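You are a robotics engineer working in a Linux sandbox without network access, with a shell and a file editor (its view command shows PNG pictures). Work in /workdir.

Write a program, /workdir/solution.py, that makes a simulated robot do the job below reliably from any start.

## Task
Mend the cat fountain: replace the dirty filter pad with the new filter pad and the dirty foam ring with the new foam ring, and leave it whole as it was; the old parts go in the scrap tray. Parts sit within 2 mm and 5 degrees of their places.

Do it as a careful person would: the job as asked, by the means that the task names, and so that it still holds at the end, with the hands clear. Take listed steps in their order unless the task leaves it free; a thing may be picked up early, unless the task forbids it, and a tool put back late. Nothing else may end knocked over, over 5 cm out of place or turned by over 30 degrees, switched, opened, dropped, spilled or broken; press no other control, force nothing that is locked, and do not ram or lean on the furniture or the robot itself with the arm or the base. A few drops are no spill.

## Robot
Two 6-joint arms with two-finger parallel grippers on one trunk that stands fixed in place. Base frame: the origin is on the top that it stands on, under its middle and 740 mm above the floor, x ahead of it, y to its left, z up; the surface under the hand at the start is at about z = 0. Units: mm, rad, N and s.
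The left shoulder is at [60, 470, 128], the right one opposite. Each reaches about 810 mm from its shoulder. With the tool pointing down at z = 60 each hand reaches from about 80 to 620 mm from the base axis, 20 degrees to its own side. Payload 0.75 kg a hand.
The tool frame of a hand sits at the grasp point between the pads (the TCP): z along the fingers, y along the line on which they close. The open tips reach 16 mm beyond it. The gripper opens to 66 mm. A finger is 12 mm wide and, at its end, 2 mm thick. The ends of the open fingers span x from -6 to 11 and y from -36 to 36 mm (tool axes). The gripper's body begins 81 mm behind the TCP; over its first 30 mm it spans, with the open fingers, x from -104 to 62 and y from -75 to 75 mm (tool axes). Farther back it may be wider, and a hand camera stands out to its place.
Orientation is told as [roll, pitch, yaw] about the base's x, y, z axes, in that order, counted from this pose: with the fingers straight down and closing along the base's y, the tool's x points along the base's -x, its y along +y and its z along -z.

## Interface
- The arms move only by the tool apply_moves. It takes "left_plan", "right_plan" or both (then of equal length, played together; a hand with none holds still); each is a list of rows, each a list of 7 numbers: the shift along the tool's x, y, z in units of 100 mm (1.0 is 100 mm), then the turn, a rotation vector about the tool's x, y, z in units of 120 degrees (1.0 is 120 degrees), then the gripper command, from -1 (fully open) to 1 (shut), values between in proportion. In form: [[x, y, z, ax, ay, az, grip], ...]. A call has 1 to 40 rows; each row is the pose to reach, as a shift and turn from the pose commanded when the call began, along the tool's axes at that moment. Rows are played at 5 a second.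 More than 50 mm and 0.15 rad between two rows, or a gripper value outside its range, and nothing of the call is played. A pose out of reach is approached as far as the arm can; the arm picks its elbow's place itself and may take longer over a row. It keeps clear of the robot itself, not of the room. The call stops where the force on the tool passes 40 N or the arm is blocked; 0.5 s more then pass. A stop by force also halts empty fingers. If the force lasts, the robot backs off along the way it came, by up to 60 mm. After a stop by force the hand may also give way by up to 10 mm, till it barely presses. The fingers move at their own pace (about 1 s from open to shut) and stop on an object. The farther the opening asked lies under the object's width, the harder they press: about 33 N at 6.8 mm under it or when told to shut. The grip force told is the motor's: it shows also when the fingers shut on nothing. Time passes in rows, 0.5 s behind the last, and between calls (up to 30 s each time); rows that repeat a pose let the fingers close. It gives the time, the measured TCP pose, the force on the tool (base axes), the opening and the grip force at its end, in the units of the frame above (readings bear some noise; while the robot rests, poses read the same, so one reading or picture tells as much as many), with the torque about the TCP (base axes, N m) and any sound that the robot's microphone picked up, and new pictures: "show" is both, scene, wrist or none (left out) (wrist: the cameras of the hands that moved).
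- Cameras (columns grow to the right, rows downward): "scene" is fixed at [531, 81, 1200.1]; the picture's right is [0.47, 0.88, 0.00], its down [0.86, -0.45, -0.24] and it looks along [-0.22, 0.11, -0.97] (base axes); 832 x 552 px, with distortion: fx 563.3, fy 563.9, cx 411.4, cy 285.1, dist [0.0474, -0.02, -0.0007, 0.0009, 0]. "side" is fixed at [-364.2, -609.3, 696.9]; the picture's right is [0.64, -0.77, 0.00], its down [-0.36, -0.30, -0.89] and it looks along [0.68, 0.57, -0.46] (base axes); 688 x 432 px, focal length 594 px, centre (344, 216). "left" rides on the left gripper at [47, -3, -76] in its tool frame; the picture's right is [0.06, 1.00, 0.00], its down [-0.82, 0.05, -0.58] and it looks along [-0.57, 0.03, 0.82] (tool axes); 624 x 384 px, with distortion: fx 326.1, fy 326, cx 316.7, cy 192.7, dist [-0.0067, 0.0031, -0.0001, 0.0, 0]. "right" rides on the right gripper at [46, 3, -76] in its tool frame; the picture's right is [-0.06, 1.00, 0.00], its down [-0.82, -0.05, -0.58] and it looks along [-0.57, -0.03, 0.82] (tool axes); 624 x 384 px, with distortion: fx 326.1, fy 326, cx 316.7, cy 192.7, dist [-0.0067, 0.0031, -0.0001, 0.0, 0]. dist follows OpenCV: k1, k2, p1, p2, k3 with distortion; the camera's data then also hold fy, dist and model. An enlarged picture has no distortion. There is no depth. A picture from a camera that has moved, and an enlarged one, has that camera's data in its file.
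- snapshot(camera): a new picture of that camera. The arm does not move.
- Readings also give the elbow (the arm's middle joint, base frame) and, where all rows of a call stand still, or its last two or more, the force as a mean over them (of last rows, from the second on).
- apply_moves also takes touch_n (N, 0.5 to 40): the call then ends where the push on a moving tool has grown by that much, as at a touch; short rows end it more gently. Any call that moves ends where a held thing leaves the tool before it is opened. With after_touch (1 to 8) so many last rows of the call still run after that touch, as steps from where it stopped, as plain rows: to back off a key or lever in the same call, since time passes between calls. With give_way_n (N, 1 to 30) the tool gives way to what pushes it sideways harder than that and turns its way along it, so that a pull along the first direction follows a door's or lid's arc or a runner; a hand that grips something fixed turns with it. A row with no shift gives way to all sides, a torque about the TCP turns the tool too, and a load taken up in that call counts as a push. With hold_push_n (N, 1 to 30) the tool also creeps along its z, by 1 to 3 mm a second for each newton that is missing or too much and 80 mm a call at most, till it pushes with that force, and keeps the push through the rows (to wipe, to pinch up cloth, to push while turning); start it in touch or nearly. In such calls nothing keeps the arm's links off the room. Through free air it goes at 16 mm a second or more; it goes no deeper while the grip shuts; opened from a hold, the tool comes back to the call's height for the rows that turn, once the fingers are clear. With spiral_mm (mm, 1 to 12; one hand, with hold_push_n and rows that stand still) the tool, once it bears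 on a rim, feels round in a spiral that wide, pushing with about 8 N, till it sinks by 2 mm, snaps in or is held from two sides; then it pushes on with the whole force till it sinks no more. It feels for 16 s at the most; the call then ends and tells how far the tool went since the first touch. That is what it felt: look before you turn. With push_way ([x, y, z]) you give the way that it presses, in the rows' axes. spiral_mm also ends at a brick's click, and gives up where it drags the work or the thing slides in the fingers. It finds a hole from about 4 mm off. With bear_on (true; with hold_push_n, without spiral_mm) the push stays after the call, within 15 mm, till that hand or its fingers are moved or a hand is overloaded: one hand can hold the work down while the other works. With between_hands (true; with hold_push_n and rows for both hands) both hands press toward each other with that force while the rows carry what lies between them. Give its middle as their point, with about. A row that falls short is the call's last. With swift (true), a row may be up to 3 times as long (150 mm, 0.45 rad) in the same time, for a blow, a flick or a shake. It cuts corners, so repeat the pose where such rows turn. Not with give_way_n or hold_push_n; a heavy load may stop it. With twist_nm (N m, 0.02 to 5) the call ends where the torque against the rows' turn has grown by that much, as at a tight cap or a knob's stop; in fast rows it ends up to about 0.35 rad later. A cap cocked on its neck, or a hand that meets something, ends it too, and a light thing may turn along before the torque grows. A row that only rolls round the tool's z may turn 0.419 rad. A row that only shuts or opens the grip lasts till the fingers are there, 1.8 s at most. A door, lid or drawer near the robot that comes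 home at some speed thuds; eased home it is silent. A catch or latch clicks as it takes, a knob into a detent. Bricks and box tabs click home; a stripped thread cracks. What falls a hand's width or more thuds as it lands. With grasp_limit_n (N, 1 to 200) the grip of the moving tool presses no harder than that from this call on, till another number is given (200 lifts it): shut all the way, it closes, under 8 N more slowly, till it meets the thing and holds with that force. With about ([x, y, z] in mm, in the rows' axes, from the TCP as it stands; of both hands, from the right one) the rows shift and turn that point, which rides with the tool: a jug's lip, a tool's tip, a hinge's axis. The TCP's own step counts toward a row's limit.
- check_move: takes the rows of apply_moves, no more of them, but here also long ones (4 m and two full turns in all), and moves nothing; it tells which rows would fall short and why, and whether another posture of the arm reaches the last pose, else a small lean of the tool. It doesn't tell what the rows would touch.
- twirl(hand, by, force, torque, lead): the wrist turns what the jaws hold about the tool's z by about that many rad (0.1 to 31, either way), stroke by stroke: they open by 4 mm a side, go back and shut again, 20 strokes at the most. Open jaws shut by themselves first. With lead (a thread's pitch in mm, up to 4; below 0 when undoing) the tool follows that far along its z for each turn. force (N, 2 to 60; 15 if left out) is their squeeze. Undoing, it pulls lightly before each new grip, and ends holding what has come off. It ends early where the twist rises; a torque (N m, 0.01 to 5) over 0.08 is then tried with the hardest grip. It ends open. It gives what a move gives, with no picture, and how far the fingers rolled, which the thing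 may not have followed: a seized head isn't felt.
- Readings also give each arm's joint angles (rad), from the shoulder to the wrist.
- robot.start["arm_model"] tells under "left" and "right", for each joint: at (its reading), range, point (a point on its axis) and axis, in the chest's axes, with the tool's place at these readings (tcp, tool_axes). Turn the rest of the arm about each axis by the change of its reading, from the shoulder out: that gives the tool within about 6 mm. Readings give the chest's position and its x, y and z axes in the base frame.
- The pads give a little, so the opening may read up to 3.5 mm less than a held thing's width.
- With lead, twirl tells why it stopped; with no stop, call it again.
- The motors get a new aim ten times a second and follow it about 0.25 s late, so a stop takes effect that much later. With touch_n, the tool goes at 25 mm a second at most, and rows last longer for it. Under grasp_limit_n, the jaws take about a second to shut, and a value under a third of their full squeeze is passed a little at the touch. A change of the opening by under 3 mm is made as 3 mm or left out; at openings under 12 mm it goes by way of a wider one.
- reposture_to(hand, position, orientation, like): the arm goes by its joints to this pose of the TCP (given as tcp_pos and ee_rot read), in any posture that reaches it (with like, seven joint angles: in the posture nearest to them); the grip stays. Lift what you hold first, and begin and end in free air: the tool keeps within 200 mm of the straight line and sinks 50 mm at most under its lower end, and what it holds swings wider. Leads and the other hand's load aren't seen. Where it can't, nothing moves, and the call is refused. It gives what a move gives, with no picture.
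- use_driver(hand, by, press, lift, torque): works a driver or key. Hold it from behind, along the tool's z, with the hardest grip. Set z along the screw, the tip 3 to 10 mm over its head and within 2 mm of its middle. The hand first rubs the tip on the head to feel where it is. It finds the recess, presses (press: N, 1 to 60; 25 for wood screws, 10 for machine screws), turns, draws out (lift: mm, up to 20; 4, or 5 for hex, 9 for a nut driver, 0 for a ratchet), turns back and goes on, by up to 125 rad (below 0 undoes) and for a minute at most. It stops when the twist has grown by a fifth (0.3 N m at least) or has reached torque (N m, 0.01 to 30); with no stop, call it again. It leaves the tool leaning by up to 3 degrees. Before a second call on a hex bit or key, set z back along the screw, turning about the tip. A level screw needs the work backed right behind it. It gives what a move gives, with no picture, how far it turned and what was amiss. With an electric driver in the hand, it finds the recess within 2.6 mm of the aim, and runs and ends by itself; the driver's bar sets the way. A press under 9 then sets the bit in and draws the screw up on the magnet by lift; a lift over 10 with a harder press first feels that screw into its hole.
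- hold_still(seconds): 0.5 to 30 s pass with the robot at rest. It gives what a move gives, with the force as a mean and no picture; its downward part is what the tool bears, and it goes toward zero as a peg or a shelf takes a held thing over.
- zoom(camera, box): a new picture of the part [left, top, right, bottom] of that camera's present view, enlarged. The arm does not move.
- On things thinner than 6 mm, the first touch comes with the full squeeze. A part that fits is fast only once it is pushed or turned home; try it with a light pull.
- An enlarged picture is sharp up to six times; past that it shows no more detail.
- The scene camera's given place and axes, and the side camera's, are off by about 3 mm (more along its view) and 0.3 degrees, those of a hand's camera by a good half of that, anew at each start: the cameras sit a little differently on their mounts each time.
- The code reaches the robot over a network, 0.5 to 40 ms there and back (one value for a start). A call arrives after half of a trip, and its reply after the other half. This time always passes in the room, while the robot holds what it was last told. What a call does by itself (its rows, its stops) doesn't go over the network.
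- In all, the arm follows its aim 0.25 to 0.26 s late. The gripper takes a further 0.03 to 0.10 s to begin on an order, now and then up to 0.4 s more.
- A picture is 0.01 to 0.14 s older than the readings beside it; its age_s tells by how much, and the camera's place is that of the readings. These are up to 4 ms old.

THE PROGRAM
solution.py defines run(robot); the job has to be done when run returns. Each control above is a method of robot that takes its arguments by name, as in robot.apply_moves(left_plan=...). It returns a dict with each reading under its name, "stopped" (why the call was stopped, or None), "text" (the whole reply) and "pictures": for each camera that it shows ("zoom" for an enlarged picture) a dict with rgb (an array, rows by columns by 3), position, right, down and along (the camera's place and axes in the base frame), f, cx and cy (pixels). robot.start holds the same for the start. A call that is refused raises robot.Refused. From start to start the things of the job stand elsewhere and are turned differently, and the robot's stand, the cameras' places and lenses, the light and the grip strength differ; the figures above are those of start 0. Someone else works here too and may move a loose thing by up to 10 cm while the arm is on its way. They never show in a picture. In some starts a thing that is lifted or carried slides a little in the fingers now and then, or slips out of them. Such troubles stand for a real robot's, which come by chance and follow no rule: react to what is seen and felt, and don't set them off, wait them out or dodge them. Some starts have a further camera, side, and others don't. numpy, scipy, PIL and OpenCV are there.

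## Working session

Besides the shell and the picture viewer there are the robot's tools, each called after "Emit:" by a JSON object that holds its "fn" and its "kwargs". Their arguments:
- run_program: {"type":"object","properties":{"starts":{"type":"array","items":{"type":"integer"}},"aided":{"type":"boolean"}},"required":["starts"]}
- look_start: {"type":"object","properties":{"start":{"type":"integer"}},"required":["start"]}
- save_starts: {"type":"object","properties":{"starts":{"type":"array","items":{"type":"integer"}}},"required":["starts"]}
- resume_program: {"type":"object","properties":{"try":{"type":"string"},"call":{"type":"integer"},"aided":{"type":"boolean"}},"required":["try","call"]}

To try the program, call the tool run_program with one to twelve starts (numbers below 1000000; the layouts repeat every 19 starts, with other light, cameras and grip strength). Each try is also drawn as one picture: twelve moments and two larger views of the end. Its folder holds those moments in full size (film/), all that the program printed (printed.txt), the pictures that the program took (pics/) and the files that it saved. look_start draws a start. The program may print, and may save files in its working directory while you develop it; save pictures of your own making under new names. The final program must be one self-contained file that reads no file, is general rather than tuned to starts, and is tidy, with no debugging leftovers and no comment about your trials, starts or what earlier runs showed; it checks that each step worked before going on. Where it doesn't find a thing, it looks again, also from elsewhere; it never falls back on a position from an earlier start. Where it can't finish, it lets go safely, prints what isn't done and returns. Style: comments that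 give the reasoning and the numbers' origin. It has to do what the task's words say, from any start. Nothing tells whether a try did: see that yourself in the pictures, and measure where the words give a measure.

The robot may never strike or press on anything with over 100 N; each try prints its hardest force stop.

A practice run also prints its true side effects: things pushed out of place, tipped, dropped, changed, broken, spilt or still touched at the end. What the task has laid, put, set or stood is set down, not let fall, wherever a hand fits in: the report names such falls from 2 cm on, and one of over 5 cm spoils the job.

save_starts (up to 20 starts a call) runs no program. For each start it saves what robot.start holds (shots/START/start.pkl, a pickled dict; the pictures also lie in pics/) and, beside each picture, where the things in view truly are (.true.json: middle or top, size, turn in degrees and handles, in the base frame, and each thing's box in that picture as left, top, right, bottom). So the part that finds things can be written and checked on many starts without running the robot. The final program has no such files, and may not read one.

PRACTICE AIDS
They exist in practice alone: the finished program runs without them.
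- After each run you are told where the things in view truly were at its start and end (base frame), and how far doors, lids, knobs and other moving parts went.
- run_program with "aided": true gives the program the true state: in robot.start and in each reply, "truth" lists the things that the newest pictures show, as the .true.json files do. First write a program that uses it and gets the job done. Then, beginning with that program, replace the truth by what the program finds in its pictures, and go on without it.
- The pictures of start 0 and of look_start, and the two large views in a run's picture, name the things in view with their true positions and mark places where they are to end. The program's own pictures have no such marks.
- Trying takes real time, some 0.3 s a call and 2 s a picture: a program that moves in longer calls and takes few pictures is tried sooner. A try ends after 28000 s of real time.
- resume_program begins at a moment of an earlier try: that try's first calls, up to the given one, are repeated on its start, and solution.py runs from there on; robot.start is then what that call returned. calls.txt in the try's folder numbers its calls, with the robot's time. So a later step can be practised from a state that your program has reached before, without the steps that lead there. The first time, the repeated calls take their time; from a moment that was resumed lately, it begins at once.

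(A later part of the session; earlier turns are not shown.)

```bash
cd /workdir && cat src/60_job.py | head -420
```

```text
# ---------------------------------------------------------------- the job

GAZE = np.array([-0.42, 0.0, 0.907])    # in tool axes: a line of sight of the hand's camera that misses the fingers
TWISTS = np.arange(-90, 91, 10) * DEG   # of the hand against the arm's own plane
SPARE = 22.0                            # the fingers open by this much more than a part's width
LOOSE = 60.0                            # higher than any loose part, wherever someone may have put it
REACH = 600.0                           # from the shoulder, with the fingers down and room to go up


class Job:
    def __init__(self, robot):
        self.link = Link(robot)
        self.arms = self.left, self.right = Arm(self.link, "left"), Arm(self.link, "right")
        self.world = World(self.link, [arm.shoulder for arm in self.arms])
        self.table = self.world.table

    # ------------------------------------------------------------ moving through free air

    def routes(self, arm, goal):
        """Ways round the shoulder to the goal, 20 mm over all that stands there and no higher than that takes."""
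        start, skin = arm.pose(), arm.skin(arm.reading("width"))
        for margin, pull in itertools.product((15, 5), (0, 60, 120, -60)):
            heights = np.maximum(self.world.heights(margin), LOOSE - 20)
            way = arm.arc(start, goal, pull)
            length = sum(way_length(way(t), way(t + 0.125)) for t in np.arange(8) / 8)
            poses = [way(t) for t in np.linspace(0, 1, int(length / 10) + 2)]
            z = np.array([pose.p[2] + max(0, 20 - self.table.clearance(pose.carry(skin), heights)) for pose in poses])
            steps = np.arange(len(z))
            z = (z - 6 * np.abs(steps - steps[:, None])).max(1)                                 # gentle ramps
            z = np.minimum(np.maximum.accumulate(z), np.maximum.accumulate(z[::-1])[::-1])      # and one hump
            poses = [pose.raised(height - pose.p[2]) for pose, height in zip(poses, z)]
            if all(arm.reaches(pose) for pose in poses[3:]):
                yield poses + [goal]

    def travel(self, arm, goals, depth=0.0):
        """Goes to the first of these goals that it can get to and then go down from by depth. Gives its number."""
        for number, goal in enumerate(goals):
            # The commands lead the hand by up to 12 mm, so that much more has to be allowed.
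            lowest = goal.raised(-depth - 12).moved(-5 * heading(arm.bearing(goal.p)))
            for route in self.routes(arm, goal) if arm.reaches(goal) and arm.reaches(goal.raised(-depth)) else ():
                if arm.can_follow(route[-2:0:-max(4, len(route) // 20)][::-1] + [goal, lowest]):
                    arm.along(route, stride=25)
                    if way_length(arm.pose(), goal) > 20:
                        arm.take_command()
                        raise Setback(f"the {arm.side} arm did not get there")
                    return number
        raise NoWay(f"the {arm.side} arm has no way there")

    def high_pose(self, arm, bearing):
        return Pose(arm.shoulder * [1, 1, 0] + 250 * heading(bearing) + 320 * UP, hand_axes(bearing))

    def rest(self, arm):
        """High up and out to its own side, where it hides little from the scene camera."""
        goal = self.high_pose(arm, 45 * DEG if arm is self.left else 0.0)
        if way_length(arm.pose(), goal) > 60:
            self.travel(arm, [goal])

    def viewpoints(self, arm, point, distance, twist=0.0, lean=0.0):
        """Free poses with this point before the hand's camera, beginning with those nearest to the wished one."""
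        heights, skin = self.world.heights(10), arm.skin(FULL_OPENING)
        changes = itertools.product((0, 30, 60, 100), (0, 15, -15, 30, -30, 45), (0, 40, -40))
        for farther, more_lean, more_twist in sorted(changes, key=lambda change: np.abs(change) @ [1, 2, 1]):
            axes = hand_axes(arm.bearing(point) + twist + more_twist * DEG, lean + more_lean * DEG)
            pose = Pose(point - axes @ (arm.mount.p + (distance + farther) * GAZE), axes)
            if self.table.clearance(pose.carry(skin), heights) > 25:
                yield pose

    # ------------------------------------------------------------ finding things

    def survey(self, arm):
        """Pictures from the hand, high over its side of the table."""
        for bearing in (1 if arm is self.left else -1) * np.array([70, 25, -20, -55]) * DEG:
            with contextlib.suppress(NoWay):
                self.travel(arm, [self.high_pose(arm, bearing)])
            view = arm.look()
            self.table.take_in(view)
            yield view
        self.rest(arm)

    def views(self):
        """All the table: from the scene camera with the arms out of its way, and then from the hands."""
        for arm in self.arms:
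            self.rest(arm)
        yield self.world.scene()
        for arm in self.arms:
            yield from self.survey(arm)

    def find(self, thing):
        return any(self.world.discover(view, thing) for view in self.views())

    def locate(self, arm, thing, twist=0.0, lean=0.0):
        """Goes to see the thing from the hand. Someone may have moved it."""
        world = self.world
        whole = world.bowl if thing in world.stack else thing
        for attempt, more in enumerate((0, 0, 30, -30)):
            shown = world.top() if whole is world.bowl else thing
            point = shown.pose.at(shown.shape.height / 2)
            if whole is world.bowl:
                point[2] = np.clip(point[2], 70, 110)
            self.travel(arm, self.viewpoints(arm, point, 130 + 1.1 * whole.shape.radius, twist + more * DEG, lean))
            view = arm.look()
            if world.sight(arm, thing, 20, view):
                return
            if attempt == 0 and not world.discover(view, whole):
                self.find(whole)
        if thing in world.parts:
            world.lose(thing, thing.pose.p)
        raise Setback(f"the {thing.name} is not to be seen")

    def review(self):
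        """Before the hand goes down on a place that it cannot see: is everything still where it was?"""
        scene = self.world.scene()
        for thing in list(self.world.missing(scene)):
            old = thing.pose.p
            if self.world.discover(scene, thing):
                if apart(thing.pose.p, old) < 8:
                    continue
            elif not self.find(thing) and thing in self.world.parts:
                self.world.lose(thing, old)
            raise Setback(f"the {thing.name} has been moved")

    def trace(self, part):
        """Finds a fallen part. Most land upright close by; only the small ones roll or turn over."""
        world = self.world
        stages = [(0,), (12, 24, 36)] + ([(55, 72, 90), (110, 135, 160, 180)] if part.shape.radius < 50 else [])
        arm = self.right if part.lost_at[1] < -50 and len(self.right.calibration.records) > 2 else self.left
        self.rest(self.other(arm))
        for twist in (0, 60 * DEG, -60 * DEG):
            self.travel(arm, self.viewpoints(arm, np.r_[part.lost_at[:2], 40], 280, twist))
            view = arm.look()
            if any(world.trace(view, part, tilts, 130) for tilts in stages):
                return self.locate(arm, part)
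        if not any(world.trace(view, part, tilts, 2000) for view in self.views() for tilts in ((0,), (55, 90))):
            raise DeadEnd(f"the {part.name} fell and is nowhere to be seen")

    def calibrate(self, arm, thing, views):
        for twist, lean in views:
            self.locate(arm, thing, twist * DEG, lean * DEG)

    def prepare(self):
        world, left = self.world, self.left
        for arm in self.arms:
            arm.take_command()
            arm.find_fingers()
            self.rest(arm)
        scene = world.scene()
        for thing in (world.bowl, world.tray, world.new_pad, world.new_ring):
            if not (thing.pose or world.discover(scene, thing) or self.find(thing)):
                raise DeadEnd(f"the {thing.name} is nowhere to be seen")
        self.calibrate(left, world.bowl, [(0, 0), (45, 15), (-45, 15), (0, -10)])
        for part in (world.new_ring, world.new_pad):
            self.calibrate(left, part, [(-40, 15), (40, 0)])
        list(self.survey(left))

    # ------------------------------------------------------------ gripping

    def other(self, arm):
        return self.right if arm is self.left else self.left

    def lower(self, arm, goal, gates=(), up=UP):
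        """Straight down to the goal, in steps that are short where something may be met: at these heights above
        it, and at the end. Gives the height at which the hand was held up, or 0."""
        height, pushes = (arm.pose().p - goal.p) @ up, []
        while height > 0:
            ahead = [height - gate for gate in (*gates, 0) if height - gate > -4]
            height = max(height - np.clip(min(ahead) - 2, 4, 15), 0)
            arm.line(goal.moved(height * up), stride=6, free=False)
            lag, push = (arm.pose().p - goal.p) @ up - height, arm.reading("force") @ up
            # Friction alone leaves the hand up to 3 mm high; a thing in the way adds 1.3 to 3 N for each mm.
            if lag > 6 or (lag > 3.5 and push > np.median(pushes or [5]) + 5):
                return height + lag
            pushes.append(push)
        return 0.0

    def grips(self, arm, part, onward):
        """The (yaw, lean) at which the hand may take the part, the best first: at the part's own lean, with room
        and with little twist. onward gives the cost of going on with a grip."""
        threaded = part in self.world.stack
        maps, skin = [self.world.heights(margin, but=part) for margin in (5, 20)], arm.skin(part.width + SPARE)
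        leans = {part.lean} | (set() if threaded else set(np.arange(-60, 61, 15) * DEG))
        bearing, costs = arm.bearing(part.pose.p), {}
        for twist, lean in itertools.product(TWISTS, leans):
            if part.notched and part.pose.tilt < 30 * DEG:
                twist += wrap(part.pose.yaw - bearing - twist, part.shape.period)
            grasp = part.grasp(bearing + twist, lean)
            points, slant = grasp.carry(skin), math.pi - grasp.tilt
            if points[:, 2].min() > 1 and slant < 62 * DEG and arm.reaches(grasp):
                rooms = [self.table.clearance(points[skin[:, 2] < -20], heights) for heights in maps if not threaded]
                crowding = sum(weight * np.clip(1 - room / 15, 0, 1) for weight, room in zip((30, 2), rooms))
                awkward = 12 * (lean != part.lean) + 6 * (lean ** 2 + slant ** 2) + 20 * grasp.R[2, 1] ** 2
                costs[bearing + twist, lean] = twist ** 2 + crowding + awkward + onward(grasp.inverse() * part.pose)
        return sorted(costs, key=costs.get)[:60]

    def pick(self, arm, part, onward=lambda grip: 0):
        world = self.world
        self.locate(arm, part)
        threaded = part in world.stack
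        if threaded and part.home_yaw is None:
            part.home_yaw = part.pose.yaw
        arm.set_fingers(part.width + SPARE)
        # The fingertips, 8 mm below the pinch, come in 20 mm over the top of the part or the tube.
        top = max(part.pose.carry(part.shape.skin)[:, 2].max(), TUBE_TOP if threaded else 0)
        hover = max(top + 28 - part.pose.at(part.pinch)[2], 35)
        grips = self.grips(arm, part, onward)
        grip = grips[self.travel(arm, [part.grasp(*grip).raised(hover) for grip in grips], hover)]
        # The fingers have 11 mm to spare a side: they come along the part's axis if that stands askew.
        up = part.pose.R[:, 2] if part.pose.tilt < 40 * DEG else UP
        for height in (hover, 35) if hover > 60 else (hover,):
            if height < hover and self.lower(arm, part.grasp(*grip).moved(height * up), up=up):
                raise Setback(f"something is in the way to the {part.name}")
            if not world.sight(arm, part):
                raise Setback(f"the {part.name} is no longer there")
            arm.settle(part.grasp(*grip).moved(height * up))
        if self.lower(arm, part.grasp(*grip), up=up) > 4:
            raise Setback(f"the fingers did not get down beside the {part.name}")
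        if not part.width - 6 < arm.set_fingers(part.shut) < part.width + 4:
            arm.set_fingers(part.width + SPARE)
            part.touched()
            raise Setback(f"the fingers did not close on the {part.name}")
        self.lift(arm, part, grip[0])

    def lift(self, arm, part, yaw):
        """Takes the gripped part off the table or off the tube."""
        world = self.world
        if part.shape is RING:
            part.pose = part.pose.spun(yaw - part.pose.yaw)         # so that it is squeezed along its y axis
        grip = arm.pose().inverse() * part.pose
        arm.grip = grip.moved([0, -grip.at(part.pinch)[1], 0])      # closing brings it to the middle
        lifted = part.pose.raised(25)
        if part in world.stack:
            lifted = standing(world.bowl.pose.p, TUBE_TOP + 15, part.pose.yaw)
            world.stack.remove(part)
            world.bowl.touched()
        arm.held, part.pose = part, None
        part.touched()
        arm.line(lifted * arm.grip.inverse(), stride=8, free=False)
        self.check_grip(arm)

    def check_grip(self, arm):
        """Measures how the part lies in the fingers. It may have slid, swung about the line between them, or gone."""
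        part, view, tool = arm.held, arm.look(), arm.pose()
        shape, width = part.shape, arm.reading("width")
        if shape is RING:
            shape = Squeezed(RING, min(1, (width + 1.2) / part.width))      # the pads give by 1.2 mm
        model, best = Model([(shape, Pose())]), Sighting(None)
        for swing in np.array([0, 8, -8, 18, -18, 30, -30, 45, -45] if width > part.width - 6 else []) * DEG:
            guess = tool * Pose(PINCH, turn_y(swing)) * arm.grip.moved(-PINCH)
            seen = search(view, model, guess, spread(2, 2, 2.9, 5), 8, depths=(0, 4), tries=2)
            best = max(best, seen, key=lambda one: one.merit)
            if best.share > 0.75:
                break
        if is_found(best):
            arm.grip = tool.inverse() * best.pose
        elif width < part.width - 6 or part.shut:       # fingers that are not sent shut cannot tell by their opening
            arm.set_fingers(part.width + SPARE)
            arm.held = None
            self.world.lose(part, (tool * arm.grip).p)
            raise Setback(f"the {part.name} has slipped out")

    def let_go(self, arm, place, rise):
        part = arm.held
        arm.set_fingers(part.width + SPARE)
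        arm.held, part.pose = None, place
        arm.line(arm.pose().raised(rise), stride=10)

    def fetch(self, arm, part, onward=lambda grip: 0):
        """Gets the part into this hand. What only the other one reaches, that one puts down between them."""
        other = self.other(arm)
        if arm.held is part:
            return
        if other.held is not part and part not in self.world.stack:
            if apart(part.pose.p, arm.shoulder) > max(REACH, apart(part.pose.p, other.shoulder)):
                self.take_over(other, part)
                self.pick(other, part)
        if other.held is part:
            self.put_down(other, self.free_points(part, np.maximum(*(self.table.distances(either.shoulder)
                                                                     for either in self.arms))))
        self.take_over(arm, part)
        self.pick(arm, part, onward)

    def take_over(self, arm, part):
        """One arm works at a time. The right one is calibrated when it is first needed."""
        self.rest(self.other(arm))
        if len(arm.calibration.records) < 4:
            self.calibrate(arm, part, [(0, 0), (-45, 15), (30, 15)])
            self.locate(arm, self.world.tray)

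    # ------------------------------------------------------------ putting down

    def places(self, arm, points, margin):
        """The held part standing at these points, turned so that the hand has room and twists least."""
        heights, skin = self.world.heights(margin), arm.skin(arm.held.width + SPARE)
        body, hand_yaw = skin[skin[:, 2] < -20], Pose(R=arm.grip.R.T @ TOOL_DOWN).yaw
        for point in points:
            turned = (standing(point, point[2], arm.bearing(point) + twist - hand_yaw)
                      for twist in sorted(TWISTS, key=abs))
            free = (place for place in turned if arm.reaches((place * arm.grip.inverse()).raised(LOOSE))
                    and self.table.clearance((place * arm.grip.inverse()).carry(body), heights) > 12)
            yield from itertools.islice(free, 1)

    def put_down(self, arm, points, margin=20):
        """Stands the held part at the first of these points that the hand can serve, and sees where it stands."""
        part, places = arm.held, list(itertools.islice(self.places(arm, points, margin), 30))
        place = places[self.travel(arm, [place.raised(LOOSE) * arm.grip.inverse() for place in places], LOOSE)]
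        self.review()
        self.check_grip(arm)
        if self.lower(arm, place.raised(-2) * arm.grip.inverse()) > 10:
            self.table.block(place.p)
            raise Setback(f"something is in the way of the {part.name}")
        self.let_go(arm, place, 45)
        if not self.world.sight(arm, part):
            self.locate(arm, part)

    def free_points(self, part, costs):
        """Points on the table with room for the part, the cheapest first by this map of costs."""
        gap = self.table.room(self.world.things()) - part.shape.radius
        costs = np.where(gap > 10, costs + 3 * np.maximum(0, 45 - gap), np.inf).ravel()
        return [self.table.points.reshape(-1, 3)[cell] for cell in np.argsort(costs)[:1500:5] if costs[cell] < np.inf]

    def park(self, part):
        """Near the fountain and at an easy reach, but not where the arms pass things to each other."""
        arm, table = self.left, self.table
        if not self.world.stands(part):
            self.fetch(arm, part)
            costs = (0.2 * table.distances(self.world.bowl.pose.p)
                     + 2 * np.maximum(0, np.abs(table.distances(arm.shoulder) - 360) - 100)
                     + 3 * np.maximum(0, 90 + part.shape.radius - table.points[..., 1]))
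            self.put_down(arm, self.free_points(part, costs))
        if not self.world.stands(part):
            raise Setback(f"the {part.name} does not stand")

    def tray_points(self, part):
        """The pad goes to the tray's right end, which leaves the left one, within the left arm's reach, to the ring."""
        world, tray = self.world, self.world.tray.pose
        if part is world.old_pad:
            spots = itertools.product((-40, -20, 0, 20, 40), (0,))
        else:
            spots = itertools.product((70, 82, -70, -82), (0, 20, -20, 40, -40))
        points = [tray.carry([math.copysign(1, tray.R[1, 0]) * along, across, TRAY_FLOOR]) for along, across in spots]
        return [point for point in points if all(apart(point, other.pose.p) > part.shape.radius + other.shape.radius + 6
                                                 for other in world.parts if other.pose)]

    def scrap(self, part):
        left, right, world = self.left, self.right, self.world
        if part in world.stack:
            self.fetch(left, part)
        if left.held is part is world.old_ring:
            with contextlib.suppress(NoWay):
                self.put_down(left, self.tray_points(part), 5)
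        if not world.is_scrapped(part):
            self.fetch(right, part)
            self.put_down(right, self.tray_points(part), 5)
        if not world.is_scrapped(part):
            raise Setback(f"the {part.name} is not inside the tray")

    # ------------------------------------------------------------ putting together

    def seat_for(self, part, grip):
        """The part's pose in the fountain, and the hand's twist there. A part goes back turned as it was; a new pad
        as the old one was, as far as its spokes tell; a new ring has no marks, so the hand chooses."""
        world = self.world
        centre = world.bowl.pose.p
        twist_at_zero = Pose(R=grip.R.T @ TOOL_DOWN).yaw - self.left.bearing(centre)
        if part is world.new_ring:
            twist = 0.0
        elif part is world.new_pad:
            twist = wrap(world.old_pad.home_yaw + twist_at_zero, part.shape.period)
        else:
            twist = wrap(part.home_yaw + twist_at_zero)
        return standing(centre, part.seat, twist - twist_at_zero), twist

    def install(self, part):
        arm, world = self.left, self.world
        if part in world.stack:
            self.locate(arm, part)
        if not world.sits(part):
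            if arm.held and not (arm.has_measured(world.bowl) and part.goes_in(arm.grip)):
                self.park(part)             # to see the fountain with an empty hand, or to take a better grip
            if not arm.has_measured(world.bowl) and part not in world.stack:
                self.rest(self.right)
                self.locate(arm, world.bowl)
            self.fetch(arm, part, lambda grip: self.seat_for(part, grip)[1] ** 2)
            self.thread(part)
            self.locate(arm, part)
        if not world.sits(part):
            raise Setback(f"the {part.name} does not sit in its place")

    def thread(self, part):
        """Lowers the held part over the tube, down to its seat."""
        arm, world = self.left, self.world
        hover = TUBE_TOP + 12 - part.seat
        if part.goes_in(arm.grip):
            world.bowl.touched()            # whatever goes wrong from here on, the fountain is measured anew
            self.travel(arm, [self.seat_for(part, arm.grip)[0].raised(hover) * arm.grip.inverse()], hover)
            self.review()
            self.check_grip(arm)
        if not part.goes_in(arm.grip):
            raise Setback(f"the {part.name} lies badly in the fingers")
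        seat = self.seat_for(part, arm.grip)[0]
        tool = seat * arm.grip.inverse()
        arm.settle(tool.raised(hover), arm.grip.p)
        if self.lower(arm, tool.raised(-2), [gate - part.seat + 2 for gate in part.gates]) > 5:
            raise Setback(f"the {part.name} jams on the tube")
        world.stack.append(part)
        self.let_go(arm, seat, max(TUBE_TOP + 28 - part.seat - part.pinch, 45))

    # ------------------------------------------------------------ when something goes wrong

    def rise(self, arm):
        """Straight up, until the hand and what it holds are over all that is near."""
        skin, heights, pose = arm.skin(arm.reading("width")), self.world.heights(5), arm.pose()
        height = min(20 - self.table.clearance(pose.carry(skin), np.maximum(heights, LOOSE - 20)), 160)
        if height > 3:
            arm.line(pose.raised(height), stride=8, free=False)

    def recover(self):
        """Gets the hands into free air and finds what has fallen."""
        for arm in self.arms:
```

```bash
cd /workdir && sed -n 420,500p src/60_job.py && cat src/10_geometry.py src/35_parts.py
```

```text
        for arm in self.arms:
            if arm.held:
                with contextlib.suppress(Setback):
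                    self.check_grip(arm)
            self.rise(arm)
        for part in self.world.parts:
            if part.lost_at is not None and part.pose is None:
                self.trace(part)
            part.lost_at = None

    def insist(self, step, *arguments):
        """Each step begins by seeing how things stand, so after a setback it is simply begun again."""
        reason = None
        for _ in range(8):
            try:
                if reason:
                    self.recover()
                return step(*arguments)
            except Setback as setback:
                reason = setback
        raise DeadEnd(reason)

    # ------------------------------------------------------------ the whole

    def check_tray(self, part):
        """With the arms at rest, the scene camera has to show the part inside the tray."""
        for arm in self.arms:
            self.rest(arm)
        self.review()
        close = self.world.close_up(self.world.scene(), part.pose.p, part.shape.radius) if part.pose else None
        if close and not is_found(search(close, self.world.model(part), part.pose, spread(8, 3, 3), 15, spins=3)):
            self.take_over(self.right, part)
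            self.locate(self.right, part)
        self.scrap(part)

    def withdraw(self, arm):
        if arm.held:
            self.put_down(arm, self.free_points(arm.held, self.table.distances(arm.pose().p)))
        self.rest(arm)

    def mend(self):
        world = self.world
        self.table.take_in(View(self.link.robot.start["pictures"]["scene"]))
        self.insist(self.prepare)
        for part in world.stack[::-1]:
            self.insist(self.scrap if part.dirty else self.park, part)
        for part in world.mended:
            self.insist(self.install, part)
        for part in (world.old_pad, world.old_ring):
            self.insist(self.check_tray, part)

    def undone(self):
        world = self.world
        return ([f"the {part.name} is not in the scrap tray" for part in (world.old_pad, world.old_ring)
                 if not world.is_scrapped(part)]
                + [f"the {part.name} is not in the fountain" for part in world.mended
                   if not (part.pose and world.sits(part))])


def run(robot):
    job = Job(robot)
    try:
        job.mend()
    except DeadEnd as reason:
        print(f"Cannot finish: {reason}.")
    for arm in job.arms:
        with contextlib.suppress(DeadEnd):
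            job.insist(job.withdraw, arm)
    undone = job.undone()
    print("Not done: " + "; ".join(undone) + "." if undone else "The fountain is mended.")
import contextlib
import itertools
import math

import cv2
import numpy as np
from scipy.spatial.transform import Rotation

DEG = math.pi / 180
UP = np.array([0.0, 0.0, 1.0])
TOOL_DOWN = np.diag([-1.0, 1.0, -1.0])      # the tool's axes at roll = pitch = yaw = 0


class Setback(Exception):
    """A step did not work out; it is worth looking again and trying anew."""


class NoWay(Setback):
    """The arm cannot get to any of the poses in question."""


class DeadEnd(Exception):
    """The job cannot go on."""


# ---------------------------------------------------------------- geometry

def turn(vector):
    return cv2.Rodrigues(np.asarray(vector, float))[0]


def turn_vector(matrix):
    return Rotation.from_matrix(matrix).as_rotvec()


def turn_about(axis, angle):
    """The turn about x, y or z (0, 1, 2); an array of angles gives an array of turns."""
    matrix = np.zeros(np.shape(angle) + (3, 3))
    a, b = (axis + 1) % 3, (axis + 2) % 3
    matrix[..., axis, axis] = 1
    matrix[..., a, a] = matrix[..., b, b] = np.cos(angle)
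    matrix[..., b, a] = np.sin(angle)
    matrix[..., a, b] = -np.sin(angle)
    return matrix


def turn_x(angle):
    return turn_about(0, angle)


def turn_y(angle):
    return turn_about(1, angle)


def turn_z(angle):
    return turn_about(2, angle)


def turn_between(a, b):
    """The smallest turn that takes the unit vector a to b."""
    axis = np.cross(a, b)
    size = norm(axis)
    if size < 1e-9:
        return np.eye(3) if a @ b > 0 else turn_x(math.pi)
    return turn(axis / size * math.atan2(size, a @ b))


def norm(vector):
    return float(np.linalg.norm(vector))


def wrap(angle, period=2 * math.pi):
    return (angle + period / 2) % period - period / 2


def heading(angle):
    return np.array([math.cos(angle), math.sin(angle), 0.0])


def circle(radius, z, count):
    """Points and tangents of a circle round the z axis."""
    angles = (np.arange(count) + 0.5) * 2 * math.pi / count
    cos, sin = np.cos(angles), np.sin(angles)
    return (np.column_stack([radius * cos, radius * sin, np.full(count, float(z))]),
            np.column_stack([-sin, cos, np.zeros(count)]))


def segment(a, b, count):
    """Points and tangents of the straight edge from a to b."""
    a, b = np.array(a, float), np.array(b, float)
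    return a + np.outer((np.arange(count) + 0.5) / count, b - a), np.tile((b - a) / norm(b - a), (count, 1))


def joined(edges):
    return tuple(np.concatenate(column) for column in zip(*edges))


def repeated(edge, times):
    """An edge and its copies, evenly spread round the z axis."""
    turns = turn_z(np.arange(times) * 2 * math.pi / times)
    return joined([(edge[0] @ R.T, edge[1] @ R.T) for R in turns])


class Pose:
    """A place p and axes R (columns). A part's frame sits in the middle of its foot, with z up its axis."""

    def __init__(self, p=(0, 0, 0), R=None):
        self.p = np.array(p, float)
        self.R = np.eye(3) if R is None else np.array(R, float)

    def __mul__(self, other):
        return Pose(self.p + self.R @ other.p, self.R @ other.R)

    def inverse(self):
        return Pose(-self.R.T @ self.p, self.R.T)

    def carry(self, points):
        return np.asarray(points) @ self.R.T + self.p

    def moved(self, shift):
        return Pose(self.p + shift, self.R)

    def raised(self, height):
        return Pose(self.p + height * UP, self.R)

    def spun(self, angle):
        return Pose(self.p, self.R @ turn_z(angle))

    def at(self, height):
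        """The point of the z axis at this height."""
        return self.p + height * self.R[:, 2]

    @property
    def tilt(self):
        return math.acos(np.clip(self.R[2, 2], -1, 1))

    @property
    def yaw(self):
        level = turn_between(self.R[:, 2], UP) @ self.R
        return math.atan2(level[1, 0], level[0, 0])


def standing(xy, z=0.0, yaw=0.0):
    return Pose([xy[0], xy[1], z], turn_z(yaw))


def between(a, b, t):
    return Pose(a.p + t * (b.p - a.p), turn(t * turn_vector(b.R @ a.R.T)) @ a.R)


def way_length(a, b):
    """From one pose to another; a radian of turn counts as 250 mm."""
    return max(norm(b.p - a.p), 250 * norm(turn_vector(b.R @ a.R.T)))


def apart(a, b):
    """The distance of two points seen from above."""
    return math.hypot(a[0] - b[0], a[1] - b[1])


# ---------------------------------------------------------------- the things of the job
# All sizes are in mm and were measured by fitting these shapes to pictures from many sides.

TUBE_TOP = 138.0        # everything is threaded on the pump's riser tube, whose top is chamfered

BOWL = Shape([(0, 0), (76, 0), (84.7, 79), (83.7, 79.7), (80.7, 79.7), (79.7, 79), (79.5, 64), (74, 64), (70, 6),
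              (15, 6), (15, 41.7), (6, 41.7), (6, 134), (4.3, TUBE_TOP), (0, TUBE_TOP)],
             [(83.7, 78.7, 1.3), (80.7, 78.7, -1.3), (73.9, 64), (6, 41.7), (4.3, TUBE_TOP)], [(6, 41.7, 134)])
RING = Shape([(16.3, 0), (25.5, 0), (25.5, 26), (16.3, 26)],
             [(25.5, 0), (25.5, 26), (16.3, 26), (16.3, 0)], [(25.5, 0, 26)])
CAGE = Shape([(27, 0), (29.8, 0), (29.8, 37.2), (12, 37.2), (12, 50.6), (7, 50.6), (7, 35), (27, 35)],
             [(29.8, 0), (29.8, 37.2), (12, 37.2), (12, 50.6), (7, 50.6)], [(29.8, 0, 37.2), (12, 37.2, 50.6)])
DOME = Shape([(78, 0), (78, 6), (85, 6), (85, 8), (20, 30.5), (14, 30.5), (14, 48), (7, 48), (7, 28)],
             [(85, 8), (20, 30.5), (14, 48), (7, 48)], [(14, 30.5, 48)])


def holder_shape():
    """White on white shows badly, so the three rings of holes in its floor do much of the work."""
    rim, along = circle(2, 3, 6)
    holes = [repeated((rim + [radius, 0, 0], along), count) for radius, count in ((28, 12), (44.3, 24), (60.7, 24))]
    return Shape([(7, 0), (77.4, 0), (77.4, 9.2), (74.3, 9.2), (74.3, 3), (13.5, 3), (13.5, 32.3), (12, 34), (7, 34)],
                 [(77.4, 0), (77.4, 9.2), (74.3, 9.2), (13.5, 32.3), (7, 34)], [(13.5, 3, 32.3)],
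                 joined(holes), 30 * DEG)


def pad_shape(spoke, rim):
    """Half a spoke's width and the rim's inner radius as they show: against white, their flanks add to them."""
    sides = joined([segment((24, y, 7.5), (63, y, 7.5), 10) for y in (spoke, -spoke)])
    return Shape([(14.3, 0), (69, 0), (69, 7.5), (rim, 7.5), (rim, 7), (20.9, 7), (20.9, 20.5), (14.3, 20.5)],
                 [(69, 0), (69, 7.5), (rim, 7.5), (20.9, 7), (20.9, 20.5), (14.3, 20.5)], (),
                 repeated(sides, 6), 60 * DEG)


def flower_shape():
    """Six petals of radius 12.7, 14.3 from the axis, round a knob; the notches between them lie on the y axis."""
    points, tangents = circle(12.7, 27, 48)
    free = points[:, 0] > 12.7 * math.cos(60 * DEG)
    return Shape([(0, 0), (11.5, 0), (11.5, 18), (23, 21), (23, 26.5), (9, 22.4), (9, 29.8), (0, 33)],
                 [(9, 29.8), (9, 22.4), (11.5, 0)], [(11.5, 0, 18)],
                 repeated((points[free] + [14.3, 0, 0], tangents[free]), 6), 60 * DEG)


def tray_shape():
    """The straight stretches of its rim, 250 by 170 and 30 high, with x along it; its corners are rounded."""
    shape = Shape(marks=repeated(joined([segment((-100, 85, 30), (100, 85, 30), 50),
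                                         segment((125, -60, 30), (125, 60, 30), 30)]), 2))
    shape.period = math.pi
    x, y = np.mgrid[-125:126:2.5, -85:86:2.5].reshape(2, -1)
    shape.skin = np.column_stack([x, y, np.where((np.abs(x) > 121) | (np.abs(y) > 81), 30, 0)])
    shape.radius, shape.height = 125, 30
    return shape


TRAY_HALF, TRAY_FLOOR = np.array([125.0, 85.0]), 4.0

_labels = itertools.count()


class Thing:
    """pose: where it was last seen. label: names that stay in one place, for the arms' calibration. roughness: how
    far off its fitted pose may be because its shape is not known exactly."""

    def __init__(self, name, shape, roughness=spread(0.15, 0.3, 0.1)):
        self.name, self.shape, self.roughness = name, shape, roughness
        self.pose, self.label = None, None
        self.touched()

    def touched(self):
        self.label = next(_labels)

    def looks_right(self, view, pose):
        return True


class Part(Thing):
    """seat: the height of its foot in the fountain. pinch, width: the height at which it is gripped and its width
    there. gates: heights of its foot at which it enters a close fit on the way down. patch: (radius, height) of a
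    surface that tells by its colour whether it is a dirty one. lean, leeway: of the hand that takes it in or out.
    shut: the opening that the fingers are sent to. notched: it is gripped across its y axis."""

    def __init__(self, name, shape, seat, pinch, width, gates, patch=None, dirty=False, lean=0.0, leeway=15 * DEG,
                 shut=0, notched=False):
        super().__init__(name, shape)
        self.seat, self.pinch, self.width, self.gates = seat, pinch, width, gates
        self.patch, self.dirty, self.lean, self.leeway = patch, dirty, lean, leeway
        self.shut, self.notched = shut, notched
        self.home_yaw = None        # its turn in the fountain at the start
        self.lost_at = None         # where it left the fingers, until it is found again

    def grasp(self, yaw, lean):
        """The pose of a hand that grips the part where it lies; lean counts from the part's own axis."""
        axes = turn_between(UP, self.pose.R[:, 2]) @ hand_axes(yaw, lean)
        return Pose(self.pose.at(self.pinch) - axes @ PINCH, axes)

    def goes_in(self, grip):
        """Whether a hand that holds it so stays clear of the tube and the bowl down to the seat."""
        axis, slide = grip.R[:, 2], grip.at(self.pinch) - PINCH
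        return abs(math.atan2(-axis[0], -axis[2]) - self.lean) < self.leeway and slide @ axis < 6

    def looks_right(self, view, pose):
        """Old and new parts differ in colour alone: (R - B) / (R + B) is about 0.2 on the old ones' brown and -0.4 on
        the new ones' blue."""
        if self.patch is None:
            return True
        pixels = view.project(pose.carry(circle(*self.patch, 40)[0]))
        pixels = pixels[view.shows(pixels)]
        if len(pixels) < 5:
            return True
        red, _, blue = view.sample(view.rgb, pixels).astype(float).T
        return (np.median((red - blue) / (red + blue + 1)) > -0.1) == self.dirty


def ring_part(name, dirty):
    # The tube stands 95 mm above the ring and would hit the body of an upright hand, 81 mm behind the TCP. Leaning by
    # 26 degrees lets it pass on the far side while the camera clears the bowl's rim, down to 5 mm below this pinch.
    # New foam gives way at under 1 N, and has to stay round enough for the pump's neck: it is pressed in by 2 mm only.
    return Part(name, RING, 17, 23, 51, (TUBE_TOP, 42), (21, 26), dirty, lean=26 * DEG, leeway=4 * DEG,
                shut=0 if dirty else 48)


def pad_part(name, dirty):
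    shape = pad_shape(1.25, 66) if dirty else pad_shape(1.7, 65.4)
    return Part(name, shape, 67.5, 17.5, 42, (TUBE_TOP, 98), (17.6, 20.5), dirty)
```

```bash
cd /workdir && cat src/30_vision.py src/50_table.py
```

```text
# ---------------------------------------------------------------- pictures

EDGE_FLOOR = 1.2        # the least step in tone per pixel that counts as an edge; grain stays below it


class View:
    """A picture with its camera. The camera's frame: x to the right, y down, z along the view."""

    def __init__(self, picture):
        self.rgb = np.ascontiguousarray(picture["rgb"], dtype=np.uint8)
        self.height, self.width = self.rgb.shape[:2]
        axes = np.column_stack([picture["right"], picture["down"], picture["along"]])
        self.camera = Pose(picture["position"], Rotation.from_matrix(axes).as_matrix())
        self.focal = np.array([picture["f"], picture.get("fy") or picture["f"]], float)
        self.centre = np.array([picture["cx"], picture["cy"]], float) - 0.5     # arrays count from pixel middles
        dist = picture.get("dist")
        self.dist = np.zeros(5) if dist is None else np.array(dist, float)
        self.hidden = np.zeros((self.height, self.width), np.uint8)     # where the fingers are
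        self.joints = None                                              # a hand's picture: the arm's angles
        # The square root evens out the contrast between dim and bright pictures and patches.
        tone = np.sqrt(self.rgb.astype(np.float32) + 8)
        self.tone = cv2.GaussianBlur(tone * (100 / tone.mean()), (0, 0), 0.8)
        self._edge_maps = None

    def project(self, points):
        local = (np.asarray(points, float) - self.camera.p) @ self.camera.R
        depth = np.maximum(local[..., 2], 1.0)
        x, y = np.clip(local[..., 0] / depth, -1.5, 1.5), np.clip(local[..., 1] / depth, -1.5, 1.5)
        k1, k2, p1, p2, k3 = self.dist
        rr = x * x + y * y
        gain = 1 + rr * (k1 + rr * (k2 + rr * k3))
        bent = np.stack([x * gain + 2 * p1 * x * y + p2 * (rr + 2 * x * x),
                         y * gain + p1 * (rr + 2 * y * y) + 2 * p2 * x * y], -1)
        return self.centre + self.focal * bent

    def ray(self, pixel):
        """The unit vector through this pixel."""
        bent = ((np.asarray(pixel, float) - self.centre) / self.focal).reshape(1, 1, 2)
        way = self.camera.R @ np.append(cv2.undistortPoints(bent, np.eye(3), self.dist), 1)
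        return way / norm(way)

    def on_level(self, pixel, z):
        """Where the ray through this pixel meets the level z."""
        ray = self.ray(pixel)
        return self.camera.p + ray * (z - self.camera.p[2]) / min(ray[2], -0.05)

    def scale(self, point):
        """Pixels per mm at this point."""
        return self.focal[0] / max(norm(point - self.camera.p), 1.0)

    def shows(self, pixels, margin=2):
        u, v = pixels[..., 0], pixels[..., 1]
        inside = (u > margin) & (u < self.width - 1 - margin) & (v > margin) & (v < self.height - 1 - margin)
        column = np.clip(u, 0, self.width - 1).astype(int)
        row = np.clip(v, 0, self.height - 1).astype(int)
        return inside & (self.hidden[row, column] == 0)

    @staticmethod
    def sample(image, pixels):
        grid = np.asarray(pixels, np.float32).reshape(-1, pixels.shape[-2], 2)
        values = cv2.remap(image, grid, None, cv2.INTER_LINEAR, borderMode=cv2.BORDER_REPLICATE)
        return values.reshape(pixels.shape[:-1] + image.shape[2:])

    def edge_maps(self):
        """For 8 directions: near 1 beside an edge that runs across it, near 0 on a plain surface."""
        if self._edge_maps is None:
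            dx = cv2.Sobel(self.tone, cv2.CV_32F, 1, 0, scale=1 / 8)
            dy = cv2.Sobel(self.tone, cv2.CV_32F, 0, 1, scale=1 / 8)
            xx, xy, yy = (dx * dx).sum(2), (dx * dy).sum(2), (dy * dy).sum(2)
            power = xx + yy
            knee = max(6 * float(np.median(power)), 2.0)        # most of a picture is plain: the median is grain
            maps = []
            for angle in np.arange(8) * math.pi / 4:
                aligned = ((xx - yy) * math.cos(angle) + 2 * xy * math.sin(angle)) / (power + 1e-6)
                strength = np.maximum(aligned, 0) ** 2 * power / (power + knee)
                strength[self.hidden > 0] = 0
                maps.append(cv2.GaussianBlur(strength.astype(np.float32), (0, 0), 1.2))
            self._edge_maps = np.stack(maps)
        return self._edge_maps


class Shape:
    """A turned body. outline: its section as (radius, height) corners. circles: the edges that show well, as
    (radius, height), or as (radius, height, rounding) for the outer (+) or inner (-) contour of a rounded lip.
    walls: (radius, from, to) of cylinders whose flanks show. marks: further edges as (points, tangents), which
    come round again after a turn by period."""

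    def __init__(self, outline=(), circles=(), walls=(), marks=None, period=None):
        self.outline = list(outline)
        self.faces = list(zip(self.outline, self.outline[1:] + self.outline[:1]))
        self.circles, self.walls, self.marks, self.period = list(circles), list(walls), marks, period
        self.radius = max((r for r, _ in outline), default=0)
        self.height = max((z for _, z in outline), default=0)
        self.skin = np.concatenate([np.zeros((0, 3))] + [         # points all over it, 4 mm apart
            circle(r, z, math.ceil(r * math.pi / 2) + 1)[0] for a, b in self.faces
            for r, z in np.linspace(a, b, math.ceil(math.dist(a, b) / 4), endpoint=False)])

    def edges(self, eye):
        """Points and tangents of the edges as seen from eye (all in the shape's frame)."""
        edges = [] if self.marks is None else [self.marks]
        for radius, z, *rounding in self.circles:
            points, tangents = circle(radius, z, int(np.clip(3 * radius, 24, 150)))
            if rounding:
                across = np.cross(tangents, eye - points)
                points += rounding[0] * across / np.linalg.norm(across, axis=1, keepdims=True)
            edges.append((points, tangents))
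        aside = math.hypot(eye[0], eye[1])
        for radius, low, high in self.walls:
            if aside > 1.5 * radius:
                for side in (1, -1):
                    flank = (radius + 0.02) * heading(math.atan2(eye[1], eye[0]) + side * math.acos(radius / aside))
                    edges.append(segment(flank + low * UP, flank + high * UP, int((high - low) / 2)))
        return joined(edges)

    def hides(self, points, eye):
        """Which points have this body between them and the eye (all in the shape's frame)."""
        way = eye - points
        way = way / np.linalg.norm(way, axis=1, keepdims=True)
        hidden = np.zeros(len(points), bool)
        pp, pw, ww = [(a[:, :2] * b[:, :2]).sum(1) for a, b in ((points, points), (points, way), (way, way))]
        with np.errstate(all="ignore"):
            for (r0, z0), (r1, z1) in self.faces:       # t > 0.8 mm: an edge is not hidden by its own faces
                if z0 == z1:
                    t = (z0 - points[:, 2]) / way[:, 2]
                    radius = np.sqrt(pp + 2 * t * pw + t * t * ww)
                    hidden |= (t > 0.8) & (radius > min(r0, r1)) & (radius < max(r0, r1))
                elif r0 or r1:
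                    slope = (r1 - r0) / (z1 - z0)
                    radius, growth = r0 + slope * (points[:, 2] - z0), slope * way[:, 2]
                    a, b, c = ww - growth ** 2, pw - radius * growth, pp - radius ** 2
                    root = np.sqrt(b * b - a * c)
                    for t in ((-b - root) / a, (-b + root) / a):
                        z = points[:, 2] + t * way[:, 2]
                        hidden |= (t > 0.8) & (z > min(z0, z1)) & (z < max(z0, z1))
        return hidden


class Squeezed(Shape):
    """A soft body, pressed along its y axis to this part of its width."""

    def __init__(self, shape, part):
        super().__init__(shape.outline, shape.circles, shape.walls)
        self.scale = np.array([1, part, 1])

    def edges(self, eye):
        points, tangents = super().edges(eye / self.scale)
        return points * self.scale, tangents * self.scale

    def hides(self, points, eye):
        return super().hides(points / self.scale, eye / self.scale)


class Sighting:
    """A fitted pose. count: how many edge points were found; share: their part of those in view. weight: the
    inverse covariance of (shift, turn) about the pose, in base axes."""

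    def __init__(self, pose, share=0.0, count=0, weight=None):
        self.pose, self.share, self.count, self.weight = pose, share, count, weight

    @property
    def merit(self):
        return self.share ** 2 * self.count


class Model:
    """What is looked for: a rigid group of (shape, pose in the group), and the (shape, pose) that may hide it."""

    def __init__(self, bodies, others=()):
        self.bodies, self.others = list(bodies), list(others)
        self.period = max(shape.period or 0 for shape, _ in self.bodies)
        self.middle = float(np.mean([place.p[2] + shape.height / 2 for shape, place in self.bodies]))

    def visible_edges(self, view, pose):
        edges = []
        for shape, place in self.bodies:
            points, tangents = shape.edges((pose * place).inverse().carry(view.camera.p))
            edges.append((place.carry(points), tangents @ place.R.T))
        points, tangents = joined(edges)
        keep = view.shows(view.project(pose.carry(points)))
        for shape, place in [(shape, pose * place) for shape, place in self.bodies] + self.others:
            back = place.inverse()
            keep[keep] = ~shape.hides(back.carry(pose.carry(points[keep])), back.carry(view.camera.p))
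        return points[keep], tangents[keep]


def pixels_and_normals(view, pose, points, tangents):
    pixels = view.project(pose.carry(points))
    along = view.project(pose.carry(points + 0.1 * tangents)) - pixels
    along /= np.linalg.norm(along, axis=-1, keepdims=True) + 1e-9
    return pixels, np.stack([along[..., 1], -along[..., 0]], -1)


def edge_score(view, pixels, normals):
    """How well the picture's edges lie along each set of pixels (the last but one axis), 0 to 1."""
    kind = np.round(np.arctan2(normals[..., 1], normals[..., 0]) / (math.pi / 8)).astype(int) % 8
    column = np.clip(np.round(pixels[..., 0]), 0, view.width - 1).astype(int)
    row = np.clip(np.round(pixels[..., 1]), 0, view.height - 1).astype(int)
    return view.edge_maps()[kind, row, column].mean(-1)


def edge_candidates(view, pixels, normals, reach):
    """Along each normal: the offsets of the picture's edges and their strengths (0 where there is none)."""
    steps = np.arange(-reach - 1, reach + 1.01, 0.5)
    line = pixels[:, None] + steps[None, :, None] * normals[:, None]
    profile = view.sample(view.tone, line)
    slope = np.linalg.norm(profile[:, 2:] - profile[:, :-2], axis=2)
    before, middle, after = slope[:, :-2], slope[:, 1:-1], slope[:, 2:]
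    offsets = steps[2:-2] + 0.25 * np.clip((before - after) / (before - 2 * middle + after - 1e-6), -1, 1)
    peak = (middle > before) & (middle >= after) & (middle > EDGE_FLOOR) & view.shows(line[:, 2:-2], 1)
    return offsets, np.where(peak, middle, 0)


def spread(across, height, tilt, yaw=10):
    """How far off a guess may be: standard deviations in mm and degrees."""
    return np.array([across, across, height, tilt * DEG, tilt * DEG, yaw * DEG])


def fit(view, model, guess, doubt, blur=4.0):
    """Pulls the model's edges onto the picture's, from a guess that is up to blur pixels off."""
    pose, prior = guess, np.diag(1 / doubt ** 2)
    widths = [blur]
    while widths[-1] > 0.8:
        widths.append(max(widths[-1] * 0.6, 0.8))
    for width in widths + [0.8]:
        points, tangents = model.visible_edges(view, pose)
        if len(points) < 20:
            return Sighting(guess)
        start, normals = pixels_and_normals(view, pose, points, tangents)
        offsets, strengths = edge_candidates(view, start, normals, math.ceil(2.5 * width) + 1)
        rows = np.arange(len(points))
        for _ in range(4):
            world = pose.carry(points)
            pixels = view.project(world)
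            gaps = offsets - ((pixels - start) * normals).sum(1)[:, None]
            best = (np.sqrt(strengths) * np.exp(-0.5 * (gaps / width) ** 2)).argmax(1)
            gap, strength = gaps[rows, best], strengths[rows, best]
            # The errors of neighbouring points go together, so each counts as if it were 2 pixels wide.
            trust = strength / (strength + 2 * EDGE_FLOOR) / (1 + (gap / width) ** 2) ** 2 / 2 ** 2
            slide = np.column_stack([((view.project(world + 0.01 * axis) - pixels) * normals).sum(1) / 0.01
                                     for axis in np.eye(3)])
            jacobian = np.hstack([slide, np.cross(world - pose.p, slide)])
            weight = (jacobian.T * trust) @ jacobian
            away = np.r_[pose.p - guess.p, turn_vector(pose.R @ guess.R.T)]
            step = np.linalg.solve(weight + prior, (jacobian.T * trust) @ gap - prior @ away)
            pose = Pose(pose.p + step[:3], turn(step[3:]) @ pose.R)
    found = (strength > 0) & (np.abs(gap) < 0.9)
    return Sighting(pose, float(found.mean()), int(found.sum()), weight)


def best_spin(view, model, pose):
    """The turn about the model's own axis at which its marks lie best on the picture's edges."""
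    points, tangents = model.visible_edges(view, pose)
    if not model.period or len(points) < 20:
        return pose
    poses = [pose.spun(angle) for angle in np.linspace(-0.5, 0.5, 31) * model.period]
    return max(poses, key=lambda spun: edge_score(view, *pixels_and_normals(view, spun, points, tangents)))


def slid(view, model, pose, reach, keep):
    """Slides the model's image by up to reach mm. Gives the best few (score, ray to its middle)."""
    points, tangents = model.visible_edges(view, pose)
    if len(points) < 20:
        return []
    thin = max(1, len(points) // 150)
    pixels, normals = pixels_and_normals(view, pose, points[::thin], tangents[::thin])
    middle = pose.at(model.middle)
    span = reach * view.scale(middle)
    line = np.linspace(-span, span, 2 * int(np.clip(span / 1.5, 1, 40)) + 1)
    shifts = np.stack(np.meshgrid(line, line), -1)
    scores = edge_score(view, pixels + shifts[:, :, None], normals).astype(np.float32)
    scores *= min(1, len(points) / 60)                  # a few points fit anywhere
    peaks = scores >= cv2.dilate(scores, np.ones((5, 5), np.uint8))
    best = sorted(zip(scores[peaks].tolist(), shifts[peaks].tolist()), reverse=True)[:keep]
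    return [(score, view.ray(view.project(middle) + shift)) for score, shift in best]


def search(view, model, guess, doubt, reach, depths=(0,), spins=1, tries=3):
    """Looks within reach mm of the guess, at these depths along the view and so many turns about its axis."""
    toward = guess.at(model.middle) - view.camera.p
    distance, toward = norm(toward), toward / norm(toward)
    found = []
    for depth, spin in itertools.product(depths, np.arange(spins if model.period else 1) / spins):
        pose = guess.moved(depth * toward).spun(wrap(spin, 1) * model.period)
        for score, ray in slid(view, model, pose, reach, tries):
            found.append((score, pose, ray, distance + depth))
    best = Sighting(guess)
    for _, pose, ray, distance in sorted(found, key=lambda item: -item[0])[:tries]:
        starts = [pose.moved((ray - toward) * distance)]
        if doubt[3] > 3 * DEG:                          # the image may as well be off because the camera is askew
            swing = turn_between(toward, ray)
            starts.append(Pose(view.camera.p + swing @ (pose.p - view.camera.p), swing @ pose.R))
        for start in starts:
            best = max(best, fit(view, model, start, doubt), key=lambda seen: seen.merit)
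    # Edges that run side by side, like those of a rim, can hold a fit one edge off: shake it along the view.
    for nudge in (0, 0.03, -0.03, 0.06, -0.06):
        if best.count and (nudge == 0 or best.share < 0.9):
            pose = best.pose.moved(np.clip(nudge * distance, -doubt[2], doubt[2]) * toward)
            best = max(best, fit(view, model, best_spin(view, model, pose), doubt, 2.5), key=lambda seen: seen.merit)
    return best


# ---------------------------------------------------------------- the table

def disc(radius):
    return cv2.getStructuringElement(cv2.MORPH_ELLIPSE, (2 * int(radius) + 1,) * 2)


def is_table(red, green, blue):
    """The top is green: by this measure about 0.2, and 0.08 where it shines; the floor stays under 0.05."""
    return (green > np.maximum(red, blue)) & (2 * green - red - blue > 0.065 * (red + green + blue + 1))


class Table:
    """A map of the top in cells of 5 mm: where it has been seen bare, and how high things stand on it."""

    CELL = 5.0
    CORNER = np.array([-200.0, -700.0])

    def __init__(self, shoulders):
        self.points = np.stack(np.mgrid[-200:760:self.CELL, -700:900:self.CELL, 0:1], -1)[:, :, 0]
        self.bare = np.zeros(self.points.shape[:2], bool)
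        self.open = np.zeros_like(self.bare)        # bare from above; a hand's camera also sees under the leaflet
        self.light = np.zeros_like(self.bare)       # seen from above as something else, but not as the black robot
        self.fixed = np.zeros(self.bare.shape, np.float32)
        # The trunk with its foot, and each arm's base with its plate, as (middle, radius, height).
        stands = [((0, 0), 55, 110), ((0, 0), 30, 600)]
        stands += [(shoulder, *size) for shoulder in shoulders for size in ((100, 25), (65, 200))]
        for middle, radius, height in stands:
            self.fixed = np.maximum(self.fixed, height * (self.distances(middle) < radius), dtype=np.float32)

    def distances(self, point):
        return np.linalg.norm(self.points[..., :2] - np.asarray(point)[:2], axis=-1)

    def cells(self, points):
        index = np.round((np.asarray(points)[..., :2] - self.CORNER) / self.CELL).astype(int)
        index = np.clip(index, 0, np.array(self.bare.shape) - 1)
        return index[..., 0], index[..., 1]

    def colours(self, view, z=0.0):
        """The picture laid flat on the level z: red, green, blue, and where it shows anything."""
        points = self.points + z * UP
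        pixels = view.project(points)
        rays = points - view.camera.p
        steep = -rays[..., 2] > 0.45 * np.linalg.norm(rays, axis=-1)
        shown = view.shows(pixels) & steep & (rays @ view.camera.R[:, 2] > 0)
        return (*np.moveaxis(view.sample(cv2.blur(view.rgb, (3, 3)), pixels).astype(float), -1, 0), shown)

    def take_in(self, view):
        red, green, blue, shown = self.colours(view)
        bare = cv2.morphologyEx((is_table(red, green, blue) & shown).astype(np.uint8), cv2.MORPH_OPEN, disc(2)) > 0
        self.bare |= bare
        if view.joints is None:
            self.open |= bare
            self.light |= shown & (red + green + blue > 220)

    def lies_under(self, thing):
        under = np.zeros(self.bare.shape, np.uint8)
        under[self.cells(thing.pose.carry(thing.shape.skin))] = 1
        under = cv2.dilate(under, disc(4)) > 0
        self.bare |= under
        self.open |= under

    def block(self, point):
        """Something unknown was met here."""
        self.fixed = np.maximum(self.fixed, 40 * (self.distances(point) < 30), dtype=np.float32)

    def heights(self, things, margin):
        """How high things stand, each grown sideways by margin mm."""
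        # A large light patch ahead is the leaflet: it leans back, rising by 1.4 mm a mm to 265.
        patch = (self.light & ~self.open & (self.points[..., 0] > 150)).astype(np.uint8)
        patch = cv2.morphologyEx(cv2.morphologyEx(patch, cv2.MORPH_CLOSE, disc(3)), cv2.MORPH_OPEN, disc(6))
        heights = np.maximum(self.fixed, patch * np.minimum(1.4 * self.CELL * np.cumsum(patch, axis=0), 270),
                             dtype=np.float32)
        for thing in things:
            points = thing.pose.carry(thing.shape.skin)
            np.maximum.at(heights, self.cells(points), points[:, 2])
        return cv2.dilate(heights, disc(margin / self.CELL))

    def clearance(self, points, heights):
        """The least height of these points above what stands beneath them."""
        return float((points[:, 2] - heights[self.cells(points)]).min())

    def room(self, things):
        """For each cell, the radius of the bare circle round it."""
        free = self.bare & (self.heights(things, 0) == 0)
        for thing in things:
            free[self.cells(thing.pose.carry(thing.shape.skin))] = False
        return self.CELL * cv2.distanceTransform(np.pad(free, 1).astype(np.uint8), cv2.DIST_L2, 5)[1:-1, 1:-1]

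    def tray_in(self, view):
        """A first guess at the tray's pose from the largest red patch."""
        red, green, blue, shown = self.colours(view, 20)
        patch = (shown & (red > 1.8 * np.maximum(green, blue)) & (red > 35)).astype(np.uint8)
        outlines = cv2.findContours(patch, cv2.RETR_EXTERNAL, cv2.CHAIN_APPROX_NONE)[0]
        largest = max(outlines, key=cv2.contourArea, default=None)
        if largest is None or cv2.contourArea(largest) * self.CELL ** 2 < 0.4 * 250 * 170:
            return None
        corners = cv2.boxPoints(cv2.minAreaRect(largest))[:, ::-1] * self.CELL + self.CORNER
        side = max(corners[1] - corners[0], corners[2] - corners[1], key=norm)
        return standing(corners.mean(0), 0, math.atan2(side[1], side[0]))

    def tiles(self, view):
        """The size and the middles of tiles so small that within one a thing's image only shifts."""
        size = 0.1 * view.camera.p[2]
        return size, np.stack(np.mgrid[-150:700:size, -600:900:size, 0:1], -1).reshape(-1, 3)
```

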